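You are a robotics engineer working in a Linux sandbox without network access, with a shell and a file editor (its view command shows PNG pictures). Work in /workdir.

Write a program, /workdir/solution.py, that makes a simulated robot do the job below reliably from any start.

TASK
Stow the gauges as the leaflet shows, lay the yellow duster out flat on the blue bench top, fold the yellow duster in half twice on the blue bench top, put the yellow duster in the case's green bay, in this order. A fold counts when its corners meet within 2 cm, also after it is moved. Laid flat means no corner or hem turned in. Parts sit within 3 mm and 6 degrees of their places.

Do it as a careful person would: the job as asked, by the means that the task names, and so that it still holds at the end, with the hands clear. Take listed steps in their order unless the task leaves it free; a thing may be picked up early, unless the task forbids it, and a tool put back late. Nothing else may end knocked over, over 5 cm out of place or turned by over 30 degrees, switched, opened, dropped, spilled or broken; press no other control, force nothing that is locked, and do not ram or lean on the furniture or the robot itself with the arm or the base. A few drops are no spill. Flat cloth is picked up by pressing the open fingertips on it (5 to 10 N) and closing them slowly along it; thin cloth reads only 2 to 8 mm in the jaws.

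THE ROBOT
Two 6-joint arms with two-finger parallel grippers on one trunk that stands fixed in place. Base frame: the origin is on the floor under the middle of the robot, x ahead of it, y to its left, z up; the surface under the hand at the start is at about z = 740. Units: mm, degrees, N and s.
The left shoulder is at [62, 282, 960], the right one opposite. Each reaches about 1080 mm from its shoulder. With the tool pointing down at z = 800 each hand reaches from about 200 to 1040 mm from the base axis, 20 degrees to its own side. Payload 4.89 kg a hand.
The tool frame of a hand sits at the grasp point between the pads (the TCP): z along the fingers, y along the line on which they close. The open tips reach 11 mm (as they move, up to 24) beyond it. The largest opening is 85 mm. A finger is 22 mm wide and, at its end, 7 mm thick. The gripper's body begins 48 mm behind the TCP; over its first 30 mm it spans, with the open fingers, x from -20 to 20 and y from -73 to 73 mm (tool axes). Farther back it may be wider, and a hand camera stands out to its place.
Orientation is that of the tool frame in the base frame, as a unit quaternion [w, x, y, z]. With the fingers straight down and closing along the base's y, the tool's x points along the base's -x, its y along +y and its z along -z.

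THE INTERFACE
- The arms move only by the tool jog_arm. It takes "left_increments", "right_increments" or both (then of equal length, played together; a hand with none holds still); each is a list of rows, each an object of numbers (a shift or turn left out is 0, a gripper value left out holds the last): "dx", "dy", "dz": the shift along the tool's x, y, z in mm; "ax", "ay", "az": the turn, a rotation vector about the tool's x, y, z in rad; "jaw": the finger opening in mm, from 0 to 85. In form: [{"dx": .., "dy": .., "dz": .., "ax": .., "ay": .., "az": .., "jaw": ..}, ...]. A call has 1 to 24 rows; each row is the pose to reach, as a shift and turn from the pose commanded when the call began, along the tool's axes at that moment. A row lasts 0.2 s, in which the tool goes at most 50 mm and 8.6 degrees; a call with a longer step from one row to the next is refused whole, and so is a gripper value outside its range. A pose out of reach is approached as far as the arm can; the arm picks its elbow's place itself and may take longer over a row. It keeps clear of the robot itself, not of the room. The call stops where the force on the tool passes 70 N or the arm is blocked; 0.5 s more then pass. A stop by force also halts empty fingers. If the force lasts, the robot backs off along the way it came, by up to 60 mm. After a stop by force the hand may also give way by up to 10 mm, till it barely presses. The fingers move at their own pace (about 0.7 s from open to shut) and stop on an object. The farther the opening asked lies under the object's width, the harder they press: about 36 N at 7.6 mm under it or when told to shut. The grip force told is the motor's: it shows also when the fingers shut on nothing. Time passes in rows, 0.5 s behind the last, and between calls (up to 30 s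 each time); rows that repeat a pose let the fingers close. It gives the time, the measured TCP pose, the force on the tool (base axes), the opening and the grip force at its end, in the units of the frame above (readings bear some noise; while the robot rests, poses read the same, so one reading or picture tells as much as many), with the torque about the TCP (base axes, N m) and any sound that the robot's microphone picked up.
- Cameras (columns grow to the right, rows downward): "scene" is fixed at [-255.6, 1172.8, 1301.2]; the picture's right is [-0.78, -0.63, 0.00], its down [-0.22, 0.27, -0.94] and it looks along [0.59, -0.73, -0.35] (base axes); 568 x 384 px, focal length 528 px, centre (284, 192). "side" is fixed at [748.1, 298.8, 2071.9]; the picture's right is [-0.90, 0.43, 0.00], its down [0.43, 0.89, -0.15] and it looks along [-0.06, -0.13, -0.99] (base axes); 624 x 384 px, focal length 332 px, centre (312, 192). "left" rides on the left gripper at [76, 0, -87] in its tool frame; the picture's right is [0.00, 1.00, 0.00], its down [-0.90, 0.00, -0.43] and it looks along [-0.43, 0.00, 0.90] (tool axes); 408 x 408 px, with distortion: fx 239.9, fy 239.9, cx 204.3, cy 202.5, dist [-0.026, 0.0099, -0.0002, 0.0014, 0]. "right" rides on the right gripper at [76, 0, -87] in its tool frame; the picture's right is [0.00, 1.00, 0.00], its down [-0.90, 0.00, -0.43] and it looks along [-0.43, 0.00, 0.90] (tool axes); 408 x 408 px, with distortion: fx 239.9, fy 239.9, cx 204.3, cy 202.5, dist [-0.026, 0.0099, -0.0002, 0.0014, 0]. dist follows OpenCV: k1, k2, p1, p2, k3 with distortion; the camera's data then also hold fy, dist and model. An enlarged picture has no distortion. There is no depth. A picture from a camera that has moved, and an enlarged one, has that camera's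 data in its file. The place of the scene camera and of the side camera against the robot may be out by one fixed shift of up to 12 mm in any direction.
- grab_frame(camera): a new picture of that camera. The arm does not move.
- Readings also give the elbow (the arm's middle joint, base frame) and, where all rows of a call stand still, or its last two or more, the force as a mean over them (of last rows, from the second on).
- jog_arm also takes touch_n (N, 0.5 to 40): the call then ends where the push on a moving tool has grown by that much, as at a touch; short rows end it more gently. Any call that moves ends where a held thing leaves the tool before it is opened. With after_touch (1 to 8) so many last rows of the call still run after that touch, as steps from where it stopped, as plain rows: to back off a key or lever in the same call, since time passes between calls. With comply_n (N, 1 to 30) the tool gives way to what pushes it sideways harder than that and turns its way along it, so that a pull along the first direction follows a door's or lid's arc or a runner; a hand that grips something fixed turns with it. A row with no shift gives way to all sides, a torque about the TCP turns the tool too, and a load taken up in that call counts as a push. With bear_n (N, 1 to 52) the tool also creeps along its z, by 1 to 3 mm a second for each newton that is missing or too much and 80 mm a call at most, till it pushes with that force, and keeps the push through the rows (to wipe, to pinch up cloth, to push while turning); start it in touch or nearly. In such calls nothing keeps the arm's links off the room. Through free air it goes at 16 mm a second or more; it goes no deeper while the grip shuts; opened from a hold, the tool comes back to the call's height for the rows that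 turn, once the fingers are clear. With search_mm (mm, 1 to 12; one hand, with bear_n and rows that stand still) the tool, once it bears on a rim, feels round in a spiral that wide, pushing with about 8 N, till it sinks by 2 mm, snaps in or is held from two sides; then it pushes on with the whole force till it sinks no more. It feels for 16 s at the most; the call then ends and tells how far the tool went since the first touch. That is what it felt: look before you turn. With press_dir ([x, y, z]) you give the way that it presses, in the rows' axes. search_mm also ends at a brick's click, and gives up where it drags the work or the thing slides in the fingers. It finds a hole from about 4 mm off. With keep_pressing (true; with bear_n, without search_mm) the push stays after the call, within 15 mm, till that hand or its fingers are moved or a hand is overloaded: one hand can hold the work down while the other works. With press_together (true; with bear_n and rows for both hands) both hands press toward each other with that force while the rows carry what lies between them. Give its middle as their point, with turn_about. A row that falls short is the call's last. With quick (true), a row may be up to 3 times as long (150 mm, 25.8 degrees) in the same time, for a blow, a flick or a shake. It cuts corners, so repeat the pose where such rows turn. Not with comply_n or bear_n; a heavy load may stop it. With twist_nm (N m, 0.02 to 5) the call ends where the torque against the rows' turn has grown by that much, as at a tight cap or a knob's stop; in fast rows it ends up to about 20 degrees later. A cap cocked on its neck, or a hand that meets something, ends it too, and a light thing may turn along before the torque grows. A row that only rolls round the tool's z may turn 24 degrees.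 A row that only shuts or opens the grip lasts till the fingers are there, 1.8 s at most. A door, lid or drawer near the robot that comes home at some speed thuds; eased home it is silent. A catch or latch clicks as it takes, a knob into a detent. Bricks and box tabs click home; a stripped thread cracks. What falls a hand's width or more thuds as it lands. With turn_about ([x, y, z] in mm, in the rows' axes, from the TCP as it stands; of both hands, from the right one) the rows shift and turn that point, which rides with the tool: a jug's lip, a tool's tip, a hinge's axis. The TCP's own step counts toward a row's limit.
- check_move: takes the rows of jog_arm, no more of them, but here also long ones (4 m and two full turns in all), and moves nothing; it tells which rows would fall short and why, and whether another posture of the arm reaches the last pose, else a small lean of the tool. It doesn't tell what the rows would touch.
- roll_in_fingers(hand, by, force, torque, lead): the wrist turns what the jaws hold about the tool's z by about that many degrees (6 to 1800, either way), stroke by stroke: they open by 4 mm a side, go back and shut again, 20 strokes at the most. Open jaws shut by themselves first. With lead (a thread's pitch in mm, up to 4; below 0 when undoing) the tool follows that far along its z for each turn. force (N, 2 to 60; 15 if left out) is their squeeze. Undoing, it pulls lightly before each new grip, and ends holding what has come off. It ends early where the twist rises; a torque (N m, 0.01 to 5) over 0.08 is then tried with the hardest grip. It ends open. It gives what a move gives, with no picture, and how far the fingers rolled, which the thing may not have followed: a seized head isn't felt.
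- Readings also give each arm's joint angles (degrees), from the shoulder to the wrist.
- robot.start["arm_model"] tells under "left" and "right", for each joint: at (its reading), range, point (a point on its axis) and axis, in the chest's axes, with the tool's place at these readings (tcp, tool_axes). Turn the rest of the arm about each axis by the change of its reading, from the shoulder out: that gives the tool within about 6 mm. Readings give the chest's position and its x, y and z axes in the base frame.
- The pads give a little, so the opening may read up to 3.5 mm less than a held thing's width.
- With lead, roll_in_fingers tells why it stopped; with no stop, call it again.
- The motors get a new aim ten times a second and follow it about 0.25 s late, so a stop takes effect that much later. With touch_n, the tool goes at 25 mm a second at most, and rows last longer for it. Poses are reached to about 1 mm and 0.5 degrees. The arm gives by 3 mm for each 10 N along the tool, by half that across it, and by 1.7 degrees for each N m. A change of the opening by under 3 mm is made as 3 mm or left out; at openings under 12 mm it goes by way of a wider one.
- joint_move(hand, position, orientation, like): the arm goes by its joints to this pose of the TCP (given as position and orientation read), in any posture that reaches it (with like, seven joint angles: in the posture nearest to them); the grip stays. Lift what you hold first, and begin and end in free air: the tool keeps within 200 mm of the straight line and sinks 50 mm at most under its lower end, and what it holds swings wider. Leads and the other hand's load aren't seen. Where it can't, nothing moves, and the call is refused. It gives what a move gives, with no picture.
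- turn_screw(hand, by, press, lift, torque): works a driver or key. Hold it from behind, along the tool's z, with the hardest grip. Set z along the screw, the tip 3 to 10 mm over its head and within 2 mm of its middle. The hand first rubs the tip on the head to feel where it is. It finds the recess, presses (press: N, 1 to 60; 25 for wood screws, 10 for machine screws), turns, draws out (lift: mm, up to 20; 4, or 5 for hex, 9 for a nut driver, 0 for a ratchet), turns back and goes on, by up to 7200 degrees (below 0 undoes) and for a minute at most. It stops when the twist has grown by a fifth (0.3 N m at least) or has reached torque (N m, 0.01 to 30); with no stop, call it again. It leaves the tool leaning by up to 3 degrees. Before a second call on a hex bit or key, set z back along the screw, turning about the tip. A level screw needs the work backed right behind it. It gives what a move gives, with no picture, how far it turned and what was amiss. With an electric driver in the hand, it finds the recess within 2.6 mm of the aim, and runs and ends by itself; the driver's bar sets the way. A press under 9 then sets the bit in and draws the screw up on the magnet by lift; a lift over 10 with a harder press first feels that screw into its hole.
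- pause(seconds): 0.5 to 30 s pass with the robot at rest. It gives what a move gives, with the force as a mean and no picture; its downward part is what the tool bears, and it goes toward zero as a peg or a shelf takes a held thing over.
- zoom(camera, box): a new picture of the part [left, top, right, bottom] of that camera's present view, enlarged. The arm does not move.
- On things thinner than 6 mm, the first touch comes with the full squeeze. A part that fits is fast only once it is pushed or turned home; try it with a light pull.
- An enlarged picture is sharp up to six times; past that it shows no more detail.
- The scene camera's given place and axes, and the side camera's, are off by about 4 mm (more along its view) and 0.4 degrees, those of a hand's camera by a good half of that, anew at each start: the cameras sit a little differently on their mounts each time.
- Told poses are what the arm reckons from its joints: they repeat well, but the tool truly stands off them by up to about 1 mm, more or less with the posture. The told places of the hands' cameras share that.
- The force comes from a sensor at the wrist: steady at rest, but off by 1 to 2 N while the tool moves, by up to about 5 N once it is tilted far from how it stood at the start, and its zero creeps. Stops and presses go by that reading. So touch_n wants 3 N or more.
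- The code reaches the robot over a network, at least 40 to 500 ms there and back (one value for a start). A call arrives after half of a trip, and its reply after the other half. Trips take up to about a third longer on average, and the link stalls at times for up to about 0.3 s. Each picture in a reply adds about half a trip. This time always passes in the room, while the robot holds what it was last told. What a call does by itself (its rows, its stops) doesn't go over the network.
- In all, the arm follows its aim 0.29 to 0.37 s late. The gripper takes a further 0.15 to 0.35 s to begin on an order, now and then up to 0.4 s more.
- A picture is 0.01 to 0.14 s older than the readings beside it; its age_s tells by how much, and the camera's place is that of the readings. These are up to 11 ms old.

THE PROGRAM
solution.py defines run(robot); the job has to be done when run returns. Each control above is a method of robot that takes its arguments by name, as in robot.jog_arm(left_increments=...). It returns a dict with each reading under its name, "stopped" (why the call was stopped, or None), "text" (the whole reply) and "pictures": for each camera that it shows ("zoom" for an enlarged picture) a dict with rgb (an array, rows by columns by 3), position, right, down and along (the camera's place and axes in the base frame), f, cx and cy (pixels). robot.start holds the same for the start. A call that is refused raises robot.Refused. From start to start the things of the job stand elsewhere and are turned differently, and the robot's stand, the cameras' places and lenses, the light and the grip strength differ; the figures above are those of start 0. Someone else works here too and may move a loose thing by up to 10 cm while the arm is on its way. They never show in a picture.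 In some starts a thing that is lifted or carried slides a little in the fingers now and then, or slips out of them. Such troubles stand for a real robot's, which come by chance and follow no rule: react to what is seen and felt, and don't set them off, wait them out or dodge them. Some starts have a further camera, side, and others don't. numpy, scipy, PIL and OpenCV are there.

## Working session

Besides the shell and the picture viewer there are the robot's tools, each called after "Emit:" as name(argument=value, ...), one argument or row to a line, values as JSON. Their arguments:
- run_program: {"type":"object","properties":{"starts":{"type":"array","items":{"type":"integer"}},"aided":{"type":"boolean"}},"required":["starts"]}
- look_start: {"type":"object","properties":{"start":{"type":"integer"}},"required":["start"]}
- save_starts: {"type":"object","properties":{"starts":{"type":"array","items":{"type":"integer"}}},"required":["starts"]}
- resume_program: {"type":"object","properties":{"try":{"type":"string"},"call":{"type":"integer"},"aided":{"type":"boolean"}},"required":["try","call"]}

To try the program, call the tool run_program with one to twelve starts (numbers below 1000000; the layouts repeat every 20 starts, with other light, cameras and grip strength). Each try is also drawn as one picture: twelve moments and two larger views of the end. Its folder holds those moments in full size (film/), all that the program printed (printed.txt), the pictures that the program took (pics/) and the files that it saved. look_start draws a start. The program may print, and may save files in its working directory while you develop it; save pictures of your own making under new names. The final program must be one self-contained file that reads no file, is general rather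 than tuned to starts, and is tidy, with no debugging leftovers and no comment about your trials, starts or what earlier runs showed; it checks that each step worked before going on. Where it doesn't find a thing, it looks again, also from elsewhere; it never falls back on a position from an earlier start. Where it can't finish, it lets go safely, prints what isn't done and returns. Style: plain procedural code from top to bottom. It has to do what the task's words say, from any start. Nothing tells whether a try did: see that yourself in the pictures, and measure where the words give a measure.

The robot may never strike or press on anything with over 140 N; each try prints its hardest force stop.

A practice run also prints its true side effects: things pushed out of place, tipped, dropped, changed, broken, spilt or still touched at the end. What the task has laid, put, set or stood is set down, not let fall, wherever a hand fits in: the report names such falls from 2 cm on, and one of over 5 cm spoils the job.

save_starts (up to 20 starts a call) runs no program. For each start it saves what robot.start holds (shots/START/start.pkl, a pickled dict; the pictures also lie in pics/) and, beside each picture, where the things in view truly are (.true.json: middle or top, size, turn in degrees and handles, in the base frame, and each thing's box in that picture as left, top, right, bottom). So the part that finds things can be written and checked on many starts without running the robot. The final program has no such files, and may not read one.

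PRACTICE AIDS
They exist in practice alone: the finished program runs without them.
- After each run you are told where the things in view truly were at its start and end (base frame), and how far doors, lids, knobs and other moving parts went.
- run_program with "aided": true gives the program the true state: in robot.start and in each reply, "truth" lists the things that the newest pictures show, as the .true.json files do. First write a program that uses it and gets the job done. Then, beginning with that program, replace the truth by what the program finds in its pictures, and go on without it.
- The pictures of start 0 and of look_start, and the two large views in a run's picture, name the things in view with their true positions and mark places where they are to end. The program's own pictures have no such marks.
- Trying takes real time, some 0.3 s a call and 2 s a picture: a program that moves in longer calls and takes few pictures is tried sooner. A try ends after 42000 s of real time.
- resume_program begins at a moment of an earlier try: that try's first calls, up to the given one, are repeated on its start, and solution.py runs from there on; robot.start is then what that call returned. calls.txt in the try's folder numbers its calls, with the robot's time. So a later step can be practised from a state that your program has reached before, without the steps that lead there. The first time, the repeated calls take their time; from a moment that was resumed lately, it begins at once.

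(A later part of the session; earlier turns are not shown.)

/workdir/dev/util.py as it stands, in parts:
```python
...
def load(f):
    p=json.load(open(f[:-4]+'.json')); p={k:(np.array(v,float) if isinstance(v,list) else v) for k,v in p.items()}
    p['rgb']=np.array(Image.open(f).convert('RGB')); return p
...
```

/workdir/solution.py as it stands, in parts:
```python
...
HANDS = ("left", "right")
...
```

View /workdir/v/b.png

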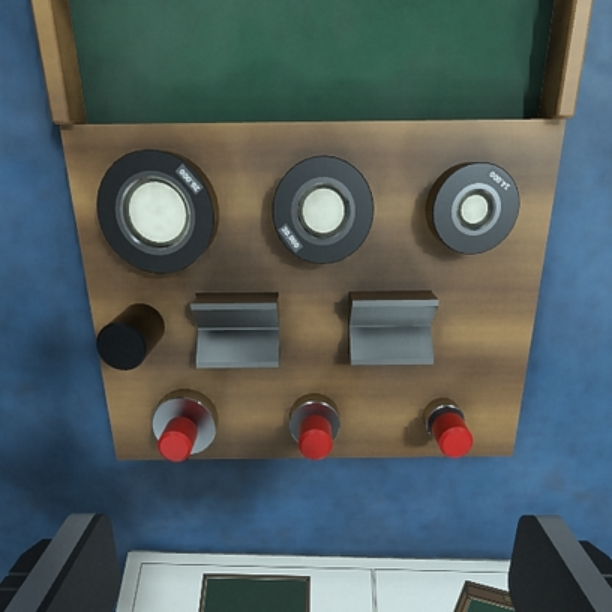

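View /workdir/runs/075_start337/film.png

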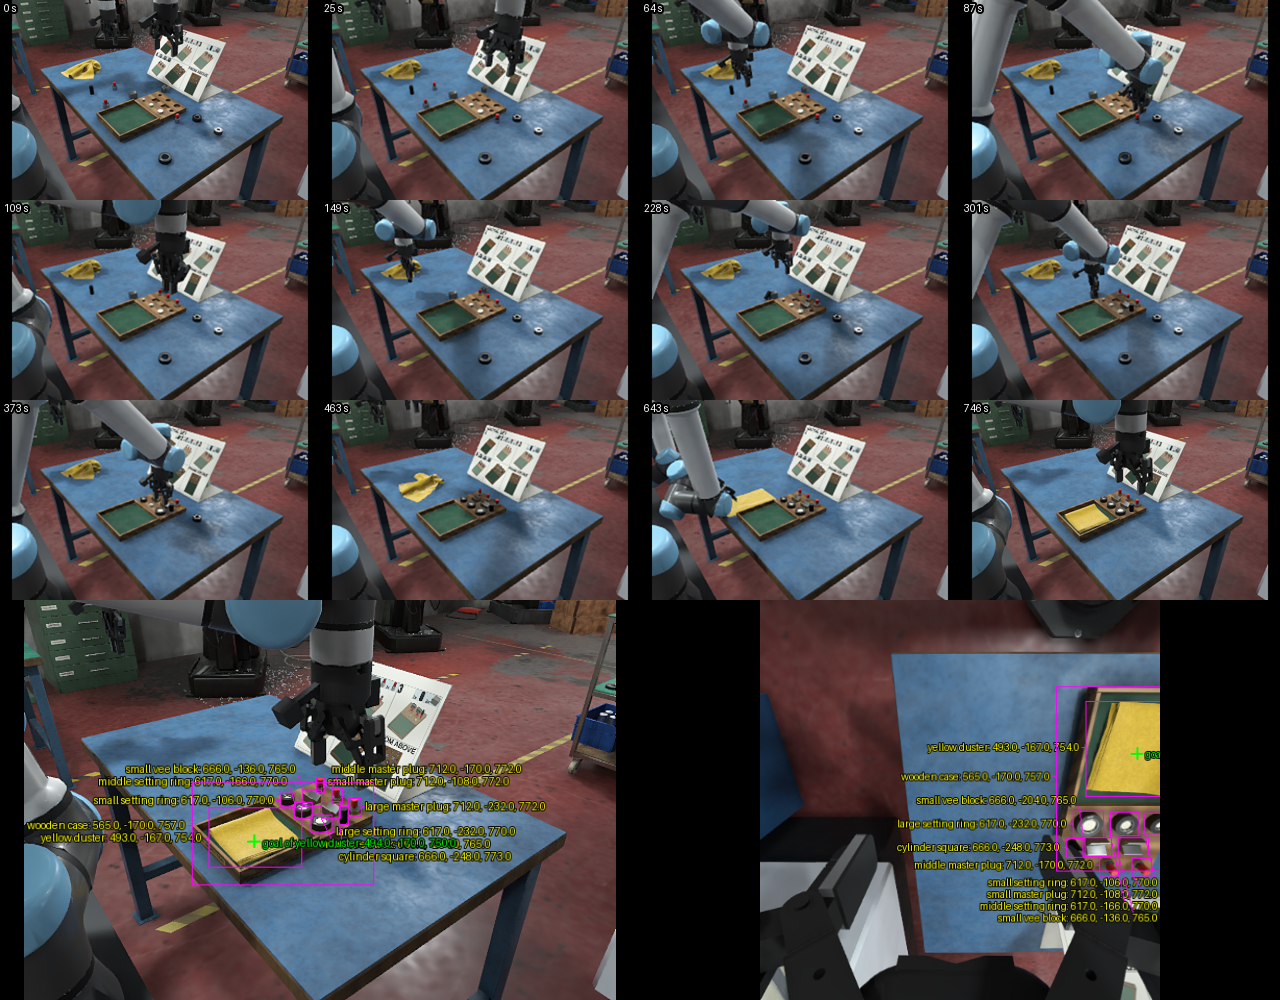

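```bash
cd /workdir; python3 - <<'E'
import cv2,numpy as np,json
ns=[96,98,101,103,105,108,109,113,117,123,124,126,129,131,133,135,144,148,152,153,160,161,163,165,167,169,172,174,176,178,192,196]
t=[]
for n in ns:
    a=cv2.resize(cv2.imread(f'runs/075_start337/pics/{n:03d}_zoom.png'),(190,190),interpolation=cv2.INTER_AREA)
    j=json.load(open(f'runs/075_start337/pics/{n:03d}_zoom.json'))
    p=np.array(j['position']);al=np.array(j['along']);c=p+al*(p[2]-760)/-al[2]
    cv2.putText(a,f'{n} {c[0]:.0f},{c[1]:.0f}',(2,12),0,.45,(0,255,255),1);t.append(a)
cv2.imwrite('v/b.png',np.vstack([np.hstack(t[k:k+8]) for k in range(0,32,8)]))
E
cat dev/r_326.py | head -40; sed -n 1,60p dev/dbg.py
```

```text
def run(robot):
    rig=make_rig(robot); rig.front=402.5; rig.leaflet=np.array([854.08,5.44,-4.29]); rig.case=np.array([641.75,-154.61,2.79])
    rig.filled=[s for n,k in GAUGES.items() for s in k.seats if n!='middle plug']
    spot=new_spot(np.array([830.35,-213.45]),True); spot.name='middle plug'; rig.loose=[spot]
    z=unit([0.09,1.,-0.04]); x=unit(np.cross(z,UP)); lie=np.array([x,np.cross(z,x),z]).T
    grips=plan_rescues(rig,spot,np.array([830.35,-213.45,751.42]),lie)
    for g in grips[:5]: note(g.hand,g.yaw,g.pitch,g.width,g.merit,g.place)
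    held=grips[0]
    note(close_on(rig,held,RESCUE_LIFT),opening(rig,'right'),position(rig,'right'))
    handsnap('a','right')
    for path in ((0,0,15),(0,-60,15),(0,-90,15),(0,-90,90),(0,-90,15),(0,-90,90),(0,-150,90),(0,-90,90),(0,-90,15)):
        note(path,move(rig,'right',held.place+path,held.turn,step=25.),opening(rig,'right'))
        if path[2]==90 or path[1]==0: handsnap('b','right')
        if not in_grip(rig,held): break
np.set_printoptions(precision=2,suppress=True,linewidth=200)
_rig=[None]
def _f(a):
    if isinstance(a,(float,np.floating)): return round(float(a),2)
    if isinstance(a,tuple): return ' '.join(str(_f(b)) for b in a)
    if isinstance(a,str) and a.startswith('stopped in'): return a[:75]
    return a
_n=[0]; _truth=[None]
class _Count:
    def __init__(s,r): s.r=r
    def __getattr__(s,k):
        v=getattr(s.r,k)
        if k in('start','Refused'): return v
        def f(**kw):
            _n[0]+=1
            r=v(**kw)
            _truth[0]=duster_truth(r) or _truth[0]
            return r
        return f
_log=open("log.txt","w",buffering=1)
def note(*a):
    print('[%d %.0fs]'%(_n[0],_rig[0].reading['time_s']),*[_f(x) for x in a],file=_log)
def make_rig(robot):
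    rig=SimpleNamespace(robot=_Count(robot),reading=robot.start,camera_fix={h:np.zeros(6) for h in HANDS},filled=[],loose=[],surveys=0,grid=make_grid((200.,-800.),(1300.,800.),2.5))
    _rig[0]=rig
    P=robot.start.get("pictures") or {}
    rig.lenses={h:(P[h] if h in P else rig.robot.grab_frame(camera=h)["pictures"][h]) for h in HANDS}
    rig.scene=P["scene"] if "scene" in P else rig.robot.grab_frame(camera="scene")["pictures"]["scene"]
    if "left_position" not in rig.reading: rig.reading=rig.robot.pause(seconds=0.5)
    return rig
def show(tag,p,*outs):
    im=cv2.resize(p['rgb'],None,fx=1.5,fy=1.5,interpolation=cv2.INTER_CUBIC)
    for o,c in zip(outs,((0,255,0),(255,255,0),(255,0,255))):
        for u,v in project(p,np.asarray(o)[:,:3]): cv2.circle(im,(int((u+.5)*1.5),int((v+.5)*1.5)),1,c,-1)
    cv2.imwrite('d%03d_%s.jpg'%(_n[0],tag),im[...,::-1])

def duster_truth(reply):
    for t in reply.get('truth') or []:
        if 'duster' in t['name']: return t
def snap(tag,centre,radius=300):
    rig=_rig[0]; p=rig.scene; c=np.asarray(centre,float)
    u,v=project(p,c); h=p['f']*radius/((c-p['position'])@p['along'])
    H,W=p['rgb'].shape[:2]; hw=int(min(h*1.3,W/2)); hh=int(min(h*.88,H/2))
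    u=int(np.clip(u,hw,W-hw)); v=int(np.clip(v,hh,H-hh))
    r=rig.robot.zoom(camera='scene',box=[u-hw,v-hh,u+hw,v+hh])
    cv2.imwrite('d%03d_%s.jpg'%(_n[0],tag),r['pictures']['zoom']['rgb'][...,::-1])
    t=duster_truth(r)
    if t: note('TRUTH',tag,{k:v for k,v in t.items() if k not in('name','box','corners')})
    return t
def handsnap(tag,hand,radius=45):
    rig=_rig[0]
    p=take_closeup(rig,hand,position(rig,hand)+axes(rig,hand)[:,2]*20,radius)
    cv2.imwrite('d%03d_%s.jpg'%(_n[0],tag),p['rgb'][...,::-1])
def show_duster(p,d):
    half=max(d.sides[0]*0.72,110); res=half/200
    g=make_grid(d.centre-half,d.centre+half,res); im=from_above(p,g,BENCH+3)[0].copy()
    def px(q): return tuple(int(round(v)) for v in cell_of(g,q[:2])[::-1])
    for q in d.outline[::5]: cv2.circle(im,px(q),0,(255,0,255),-1)
    for c in d.corners: cv2.circle(im,px(c.xy),6,(255,0,0),2)
    cv2.imwrite('d%03d_top.jpg'%_n[0],im[::-1,::-1,::-1])
```

View /workdir/v/b.png

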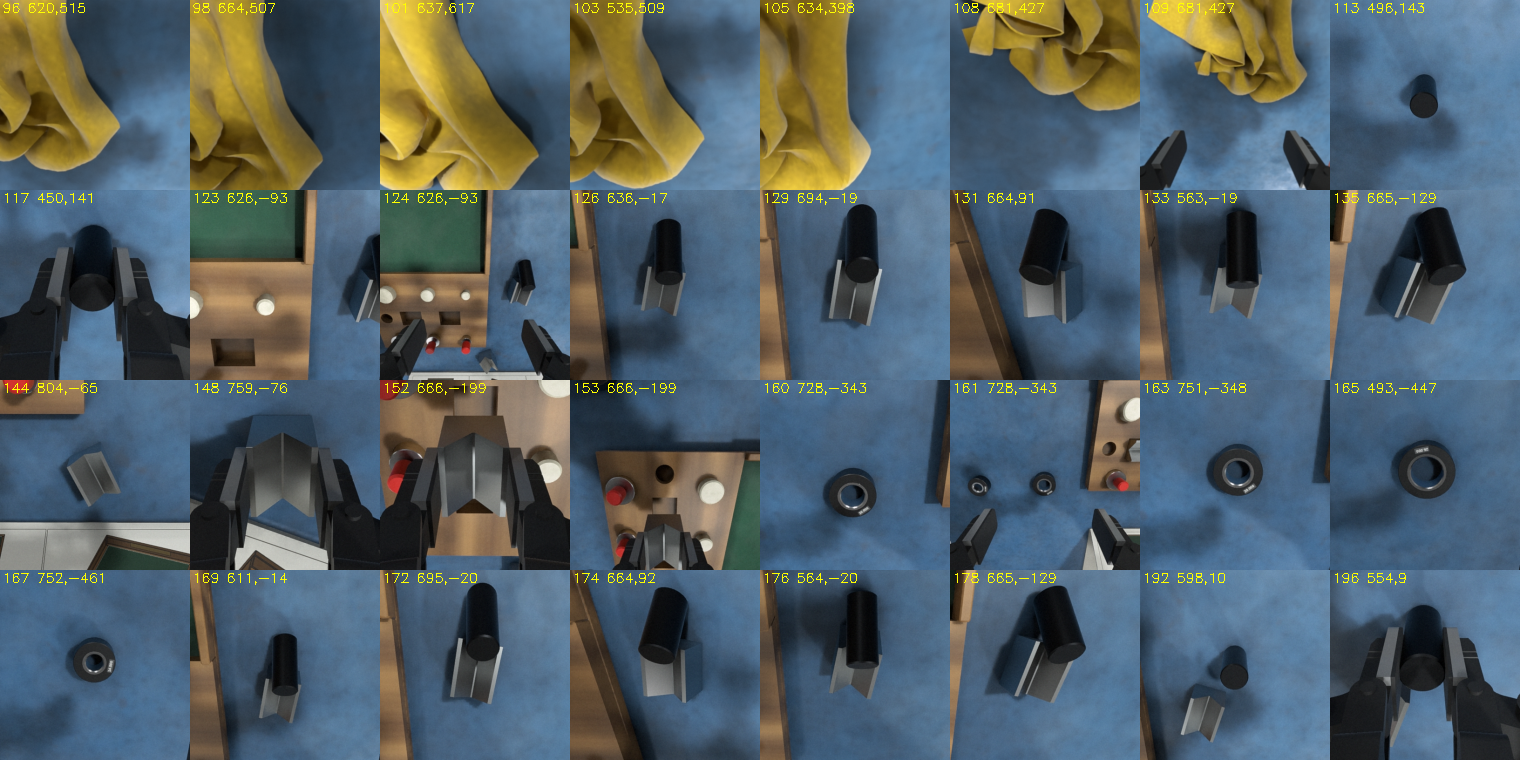

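```bash
cd /workdir; cat > dev/stops.py <<'E'

_run = run
def run(robot):
    import traceback
    class W:
        n = 0
        def __getattr__(s, k):
            v = getattr(robot, k)
            if k in ('start', 'Refused'): return v
            def f(**kw):
                W.n += 1
                r = v(**kw)
                st = r.get('stopped') if isinstance(r, dict) else None
                if k == 'jog_arm':
                    F = max(np.linalg.norm(r[h + '_ft_force']) for h in HANDS)
                    if (st and 'touch' not in st) or F > 25:
                        print(W.n, round(r['time_s']), '>'.join(x.name for x in traceback.extract_stack()[-7:-1]), str(st)[:220],
                              [(r[h + '_position'], r[h + '_ft_force'], r[h + '_grip_width']) for h in HANDS if h + '_increments' in kw])
                return r
            return f
    _run(W())
E
cat dev/final_2.py dev/stops.py > solution.py
```

```text
(no output)
```

Emit:
run_program(
  starts=[337],
  aided=true,
)

```text
start 337: the program ran to its end; ended at 634 s after 319 calls; force stops 0; side effects: none; picture: runs/076_start337/film.png
truly, at the start (base frame, mm): small setting ring middle [731.0, -457.0, 748.0], turned 170.0 degrees; small master plug middle [646.0, -308.0, 762.0], turned -168.0 degrees; middle setting ring middle [728.0, -344.0, 748.0], turned 126.0 degrees; middle master plug middle [584.0, 112.0, 762.0], turned 70.0 degrees; large setting ring middle [471.0, -444.0, 748.0], turned -78.0 degrees; large master plug middle [467.0, -18.0, 762.0], turned -22.0 degrees; small vee block middle [614.0, -18.0, 755.0], turned -10.0 degrees; small vee block middle [782.0, -63.0, 755.0], turned 26.0 degrees; cylinder square middle [471.0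, 144.0, 763.0], turned -27.0 degrees; yellow duster middle [566.0, 436.0, 755.0], its own corners [[622.0, 476.0, 741.0], [610.0, 362.0, 741.0], [550.0, 306.0, 741.0], [433.0, 508.0, 741.0]], 44% lying open; blue bench top top [700.0, 40.0, 740.0], turned -90.0 degrees; case's green bay top [493.0, -170.0, 750.0], turned -90.0 degrees; wooden case middle [565.0, -170.0, 757.0], turned -90.0 degrees; leaflet middle [929.0, -39.0, 873.0], turned -90.0 degrees
truly, at the end (base frame, mm): small setting ring middle [617.0, -106.0, 770.0], turned 169.0 degrees; small master plug middle [713.0, -108.0, 772.0], turned -168.0 degrees; middle setting ring middle [618.0, -166.0, 770.0], turned 126.0 degrees; middle master plug middle [713.0, -171.0, 772.0], turned 70.0 degrees; large setting ring middle [617.0, -232.0, 770.0], turned -78.0 degrees; large master plug middle [713.0, -233.0, 772.0], turned -22.0 degrees; small vee block middle [666.0, -204.0, 765.0], turned 89.0 degrees; small vee block middle [666.0, -137.0, 765.0], turned 90.0 degrees; cylinder square middle [667.0, -249.0, 773.0], turned -27.0 degrees; yellow duster middle [495.0, -166.0, 754.0], its own corners [[560.0, -231.0, 754.0], [558.0, -242.0, 752.0], [560.0, -237.0, 751.0], [559.0, -229.0, 756.0]], 27% lying open; blue bench top top [700.0, 40.0, 740.0], turned -90.0 degrees; case's green bay top [494.0, -170.0, 750.0], turned -90.0 degrees; wooden case middle [565.0, -170.0, 757.0], turned -90.0 degrees
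108 178 stow_step>insert>sight_seat>travel>follow>jog stopped in row 9 (right hand): the held thing left the tool; the commanded pose is now the measured one [([656.7, -168.4, 846.0], [-1.1, 0.5, 0.0], 19.0)]
129 223 stow_step>rescue>set_down>move>follow>jog stopped in row 11 (right hand): the force on the tool changed by as much as was asked; the commanded pose now lies on the row's line, as far along as the tool got [([575.3, 9.6, 767.7], [-0.3, 0.3, -2.6], 27.9)]
229 400 spread>square_up>glide>touch_down>follow>jog stopped in row 9 (right hand): the force on the tool changed by as much as was asked; the commanded pose now lies on the row's line, as far along as the tool got [([516.7, 118.6, 752.0], [-1.0, 0.3, 1.6], 85.3)]
270 506 fold_again>take_end>glide>touch_down>follow>jog stopped in row 9 (right hand): the force on the tool changed by as much as was asked; the commanded pose now lies on the row's line, as far along as the tool got [([450.5, 107.3, 753.3], [-0.4, 0.8, 1.4], 85.3)]
295 572 lay_in_bay>take_end>glide>touch_down>follow>jog stopped in row 9 (right hand): the force on the tool changed by as much as was asked; the commanded pose now lies on the row's line, as far along as the tool got [([547.2, 29.1, 755.2], [-0.4, 0.5, 1.9], 85.3)]
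Done: the gauges are stowed, and the duster lies folded in the bay.
```

```bash
cd /workdir; cat > solution.py <<'E'
def run(robot):
    s = robot.start
    print(s.get("stopped"), s.get("right_position"), s.get("right_ft_force"), s.get("right_grip_width"))
E
sed -n 112,118p runs/075_start337/calls.txt; sed -n 150,161p runs/075_start337/calls.txt
```

```text
112 163.0 s zoom
113 182.6 s check_move
114 184.3 s jog_arm
115 188.6 s jog_arm
116 189.6 s jog_arm
117 190.8 s jog_arm
118 192.8 s jog_arm
150 233.6 s zoom
151 253.2 s check_move
152 255.0 s jog_arm
153 259.6 s jog_arm
154 261.1 s jog_arm
155 262.9 s jog_arm
156 265.2 s jog_arm
157 266.4 s jog_arm
158 269.2 s jog_arm
159 271.1 s jog_arm
160 272.5 s jog_arm
161 274.7 s jog_arm
```

Emit:
resume_program(
  try="075_start337",
  call=115,
  aided=true,
)

```text
start 337: the program ran to its end; ended at 189 s after 0 calls; force stops 0; side effects: gc vee0 is still touched; picture: runs/077_start337/film.png
truly, at the start (base frame, mm): small setting ring middle [731.0, -457.0, 748.0], turned 170.0 degrees; small master plug middle [646.0, -308.0, 762.0], turned -168.0 degrees; middle setting ring middle [728.0, -344.0, 748.0], turned 126.0 degrees; middle master plug middle [584.0, 112.0, 762.0], turned 70.0 degrees; large setting ring middle [471.0, -444.0, 748.0], turned -78.0 degrees; large master plug middle [467.0, -18.0, 762.0], turned -22.0 degrees; small vee block middle [614.0, -18.0, 755.0], turned -10.0 degrees; small vee block middle [782.0, -63.0, 755.0], turned 26.0 degrees; cylinder square middle [471.0, 144.0, 763.0], turned -27.0 degrees; yellow duster middle [566.0, 436.0, 755.0], its own corners [[622.0, 476.0, 741.0], [610.0, 362.0, 741.0], [550.0, 306.0, 741.0], [433.0, 508.0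, 741.0]], 44% lying open; blue bench top top [700.0, 40.0, 740.0], turned -90.0 degrees; case's green bay top [493.0, -170.0, 750.0], turned -90.0 degrees; wooden case middle [565.0, -170.0, 757.0], turned -90.0 degrees; leaflet middle [929.0, -39.0, 873.0], turned -90.0 degrees
truly, at the end (base frame, mm): small setting ring middle [731.0, -457.0, 748.0], turned 170.0 degrees; small master plug middle [712.0, -108.0, 772.0], turned -161.0 degrees; middle setting ring middle [728.0, -344.0, 748.0], turned 126.0 degrees; middle master plug middle [712.0, -170.0, 772.0], turned 70.0 degrees; large setting ring middle [471.0, -444.0, 748.0], turned -78.0 degrees; large master plug middle [712.0, -232.0, 772.0], turned -21.0 degrees; small vee block middle [616.0, -18.0, 755.0], turned -11.0 degrees; small vee block middle [782.0, -63.0, 755.0], turned 26.0 degrees; cylinder square middle [587.0, -13.0, 763.0], turned -26.0 degrees; yellow duster middle [566.0, 436.0, 755.0], its own corners [[622.0, 476.0, 741.0], [610.0, 362.0, 741.0], [550.0, 306.0, 741.0], [433.0, 508.0, 741.0]], 44% lying open; blue bench top top [700.0, 40.0, 740.0], turned -90.0 degrees; case's green bay top [493.0, -170.0, 750.0], turned -90.0 degrees; wooden case middle [565.0, -170.0, 757.0], turned -90.0 degrees; leaflet middle [929.0, -39.0, 873.0], turned -90.0 degrees
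stopped in row 18 (right hand): the force on the tool changed by as much as was asked; the commanded pose now lies on the row's line, as far along as the tool got [587.6, -13.3, 792.4] [-0.8, -0.2, 1.1] 29.6
```

Emit:
resume_program(
  try="075_start337",
  call=154,
  aided=true,
)

```text
start 337: the program ran to its end; ended at 261 s after 0 calls; force stops 0; side effects: gc square is still touched; picture: runs/078_start337/film.png
truly, at the start (base frame, mm): small setting ring middle [731.0, -457.0, 748.0], turned 170.0 degrees; small master plug middle [646.0, -308.0, 762.0], turned -168.0 degrees; middle setting ring middle [728.0, -344.0, 748.0], turned 126.0 degrees; middle master plug middle [584.0, 112.0, 762.0], turned 70.0 degrees; large setting ring middle [471.0, -444.0, 748.0], turned -78.0 degrees; large master plug middle [467.0, -18.0, 762.0], turned -22.0 degrees; small vee block middle [614.0, -18.0, 755.0], turned -10.0 degrees; small vee block middle [782.0, -63.0, 755.0], turned 26.0 degrees; cylinder square middle [471.0, 144.0, 763.0], turned -27.0 degrees; yellow duster middle [566.0, 436.0, 755.0], its own corners [[622.0, 476.0, 741.0], [610.0, 362.0, 741.0], [550.0, 306.0, 741.0], [433.0, 508.0, 741.0]], 44% lying open; blue bench top top [700.0, 40.0, 740.0], turned -90.0 degrees; case's green bay top [493.0, -170.0, 750.0], turned -90.0 degrees; wooden case middle [565.0, -170.0, 757.0], turned -90.0 degrees; leaflet middle [929.0, -39.0, 873.0], turned -90.0 degrees
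truly, at the end (base frame, mm): small setting ring middle [731.0, -457.0, 748.0], turned 170.0 degrees; small master plug middle [712.0, -108.0, 772.0], turned -161.0 degrees; middle setting ring middle [728.0, -344.0, 748.0], turned 126.0 degrees; middle master plug middle [712.0, -170.0, 772.0], turned 70.0 degrees; large setting ring middle [471.0, -444.0, 748.0], turned -78.0 degrees; large master plug middle [712.0, -232.0, 772.0], turned -21.0 degrees; small vee block middle [621.0, -16.0, 755.0], turned -18.0 degrees; small vee block middle [666.0, -204.0, 765.0], turned 91.0 degrees; cylinder square middle [586.0, -14.0, 763.0], turned -26.0 degrees; yellow duster middle [566.0, 436.0, 755.0], its own corners [[622.0, 476.0, 741.0], [610.0, 362.0, 741.0], [550.0, 306.0, 741.0], [433.0, 508.0, 741.0]], 44% lying open; blue bench top top [700.0, 40.0, 740.0], turned -90.0 degrees; case's green bay top [493.0, -170.0, 750.0], turned -90.0 degrees; wooden case middle [565.0, -170.0, 757.0], turned -90.0 degrees; leaflet middle [929.0, -39.0, 873.0], turned -90.0 degrees
None [586.9, -13.9, 777.9] [-0.9, -0.1, -0.1] 19.7
```

Emit:
resume_program(
  try="075_start337",
  call=241,
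  aided=true,
)

```text
start 337: the program ran to its end; ended at 395 s after 0 calls; force stops 0; side effects: none; picture: runs/079_start337/film.png
truly, at the start (base frame, mm): small setting ring middle [731.0, -457.0, 748.0], turned 170.0 degrees; small master plug middle [646.0, -308.0, 762.0], turned -168.0 degrees; middle setting ring middle [728.0, -344.0, 748.0], turned 126.0 degrees; middle master plug middle [584.0, 112.0, 762.0], turned 70.0 degrees; large setting ring middle [471.0, -444.0, 748.0], turned -78.0 degrees; large master plug middle [467.0, -18.0, 762.0], turned -22.0 degrees; small vee block middle [614.0, -18.0, 755.0], turned -10.0 degrees; small vee block middle [782.0, -63.0, 755.0], turned 26.0 degrees; cylinder square middle [471.0, 144.0, 763.0], turned -27.0 degrees; yellow duster middle [566.0, 436.0, 755.0], its own corners [[622.0, 476.0, 741.0], [610.0, 362.0, 741.0], [550.0, 306.0, 741.0], [433.0, 508.0, 741.0]], 44% lying open; blue bench top top [700.0, 40.0, 740.0], turned -90.0 degrees; case's green bay top [493.0, -170.0, 750.0], turned -90.0 degrees; wooden case middle [565.0, -170.0, 757.0], turned -90.0 degrees; leaflet middle [929.0, -39.0, 873.0], turned -90.0 degrees
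truly, at the end (base frame, mm): small setting ring middle [731.0, -457.0, 748.0], turned 170.0 degrees; small master plug middle [712.0, -108.0, 772.0], turned -161.0 degrees; middle setting ring middle [728.0, -344.0, 748.0], turned 126.0 degrees; middle master plug middle [712.0, -170.0, 772.0], turned 70.0 degrees; large setting ring middle [471.0, -444.0, 748.0], turned -78.0 degrees; large master plug middle [712.0, -232.0, 772.0], turned -21.0 degrees; small vee block middle [621.0, -16.0, 755.0], turned -18.0 degrees; small vee block middle [666.0, -204.0, 765.0], turned 91.0 degrees; cylinder square middle [666.0, -248.0, 773.0], turned -23.0 degrees; yellow duster middle [566.0, 436.0, 755.0], its own corners [[622.0, 476.0, 741.0], [610.0, 362.0, 741.0], [550.0, 306.0, 741.0], [433.0, 508.0, 741.0]], 44% lying open; blue bench top top [700.0, 40.0, 740.0], turned -90.0 degrees; case's green bay top [493.0, -170.0, 750.0], turned -90.0 degrees; wooden case middle [565.0, -170.0, 757.0], turned -90.0 degrees
None [469.6, -460.6, 1059.2] [-1.2, 0.2, 0.1] 85.3
```

```bash
cd /workdir; cp dev/final_2.py solution.py; cmp solution.py runs/075_start336/solution.py && echo same; wc -l runs/079_start337/calls.txt; python3 - <<'E'
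def rd(f): return [l.split() for l in open(f) if l.split() and l.split()[0].isdigit()]
a,b=rd('runs/075_start337/calls.txt'),rd('runs/079_start337/calls.txt')
for k in range(1,min(len(a),len(b))):
    da,db=float(a[k][1])-float(a[k-1][1]),float(b[k][1])-float(b[k-1][1])
    if abs(da-db)>0.25: print(a[k][0],a[k][3],round(da,1),round(db,1))
E
head -c 400 runs/079_start337/calls.txt; ls runs/079_start337 runs/075_start337/film; for r in runs/075_start3*; do echo -n "$(wc -l < $r/printed.txt) "; done
```

```text
same
241 runs/079_start337/calls.txt
172 jog_arm 3.4 1.7
173 jog_arm 2.2 1.8
190 jog_arm 2.2 1.4
196 jog_arm 2.2 1.6
207 jog_arm 2.2 1.4
213 jog_arm 2.0 1.4
221 jog_arm 2.4 1.4
227 jog_arm 2.1 1.4
235 jog_arm 1.8 1.4
240 jog_arm 2.6 1.9
1 0.1 s grab_frame
2 0.3 s grab_frame
3 1.8 s jog_arm
4 5.0 s jog_arm
5 5.2 s grab_frame
6 5.5 s grab_frame
7 8.0 s jog_arm
8 8.1 s grab_frame
9 8.4 s grab_frame
10 10.2 s jog_arm
11 10.3 s grab_frame
12 10.6 s grab_frame
13 13.2 s jog_arm
14 13.4 s grab_frame
15 13.6 s grab_frame
16 16.2 s jog_arm
17 16.3 s grab_frame
18 16.6 s grab_frame
19 18.4 s jog_arm
20 18.6 s grab_frame
21 18.8 s grab_framruns/075_start337/film:
00_0s.png
01_25s.png
02_64s.png
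03_87s.png
04_109s.png
05_149s.png
06_228s.png
07_301s.png
08_373s.png
09_463s.png
10_643s.png
11_746s.png

runs/079_start337:
calls.txt
film
film.png
pics
printed.txt
solution.py
1 1 1 1 1 1 1 1 1 1 1 1 
```

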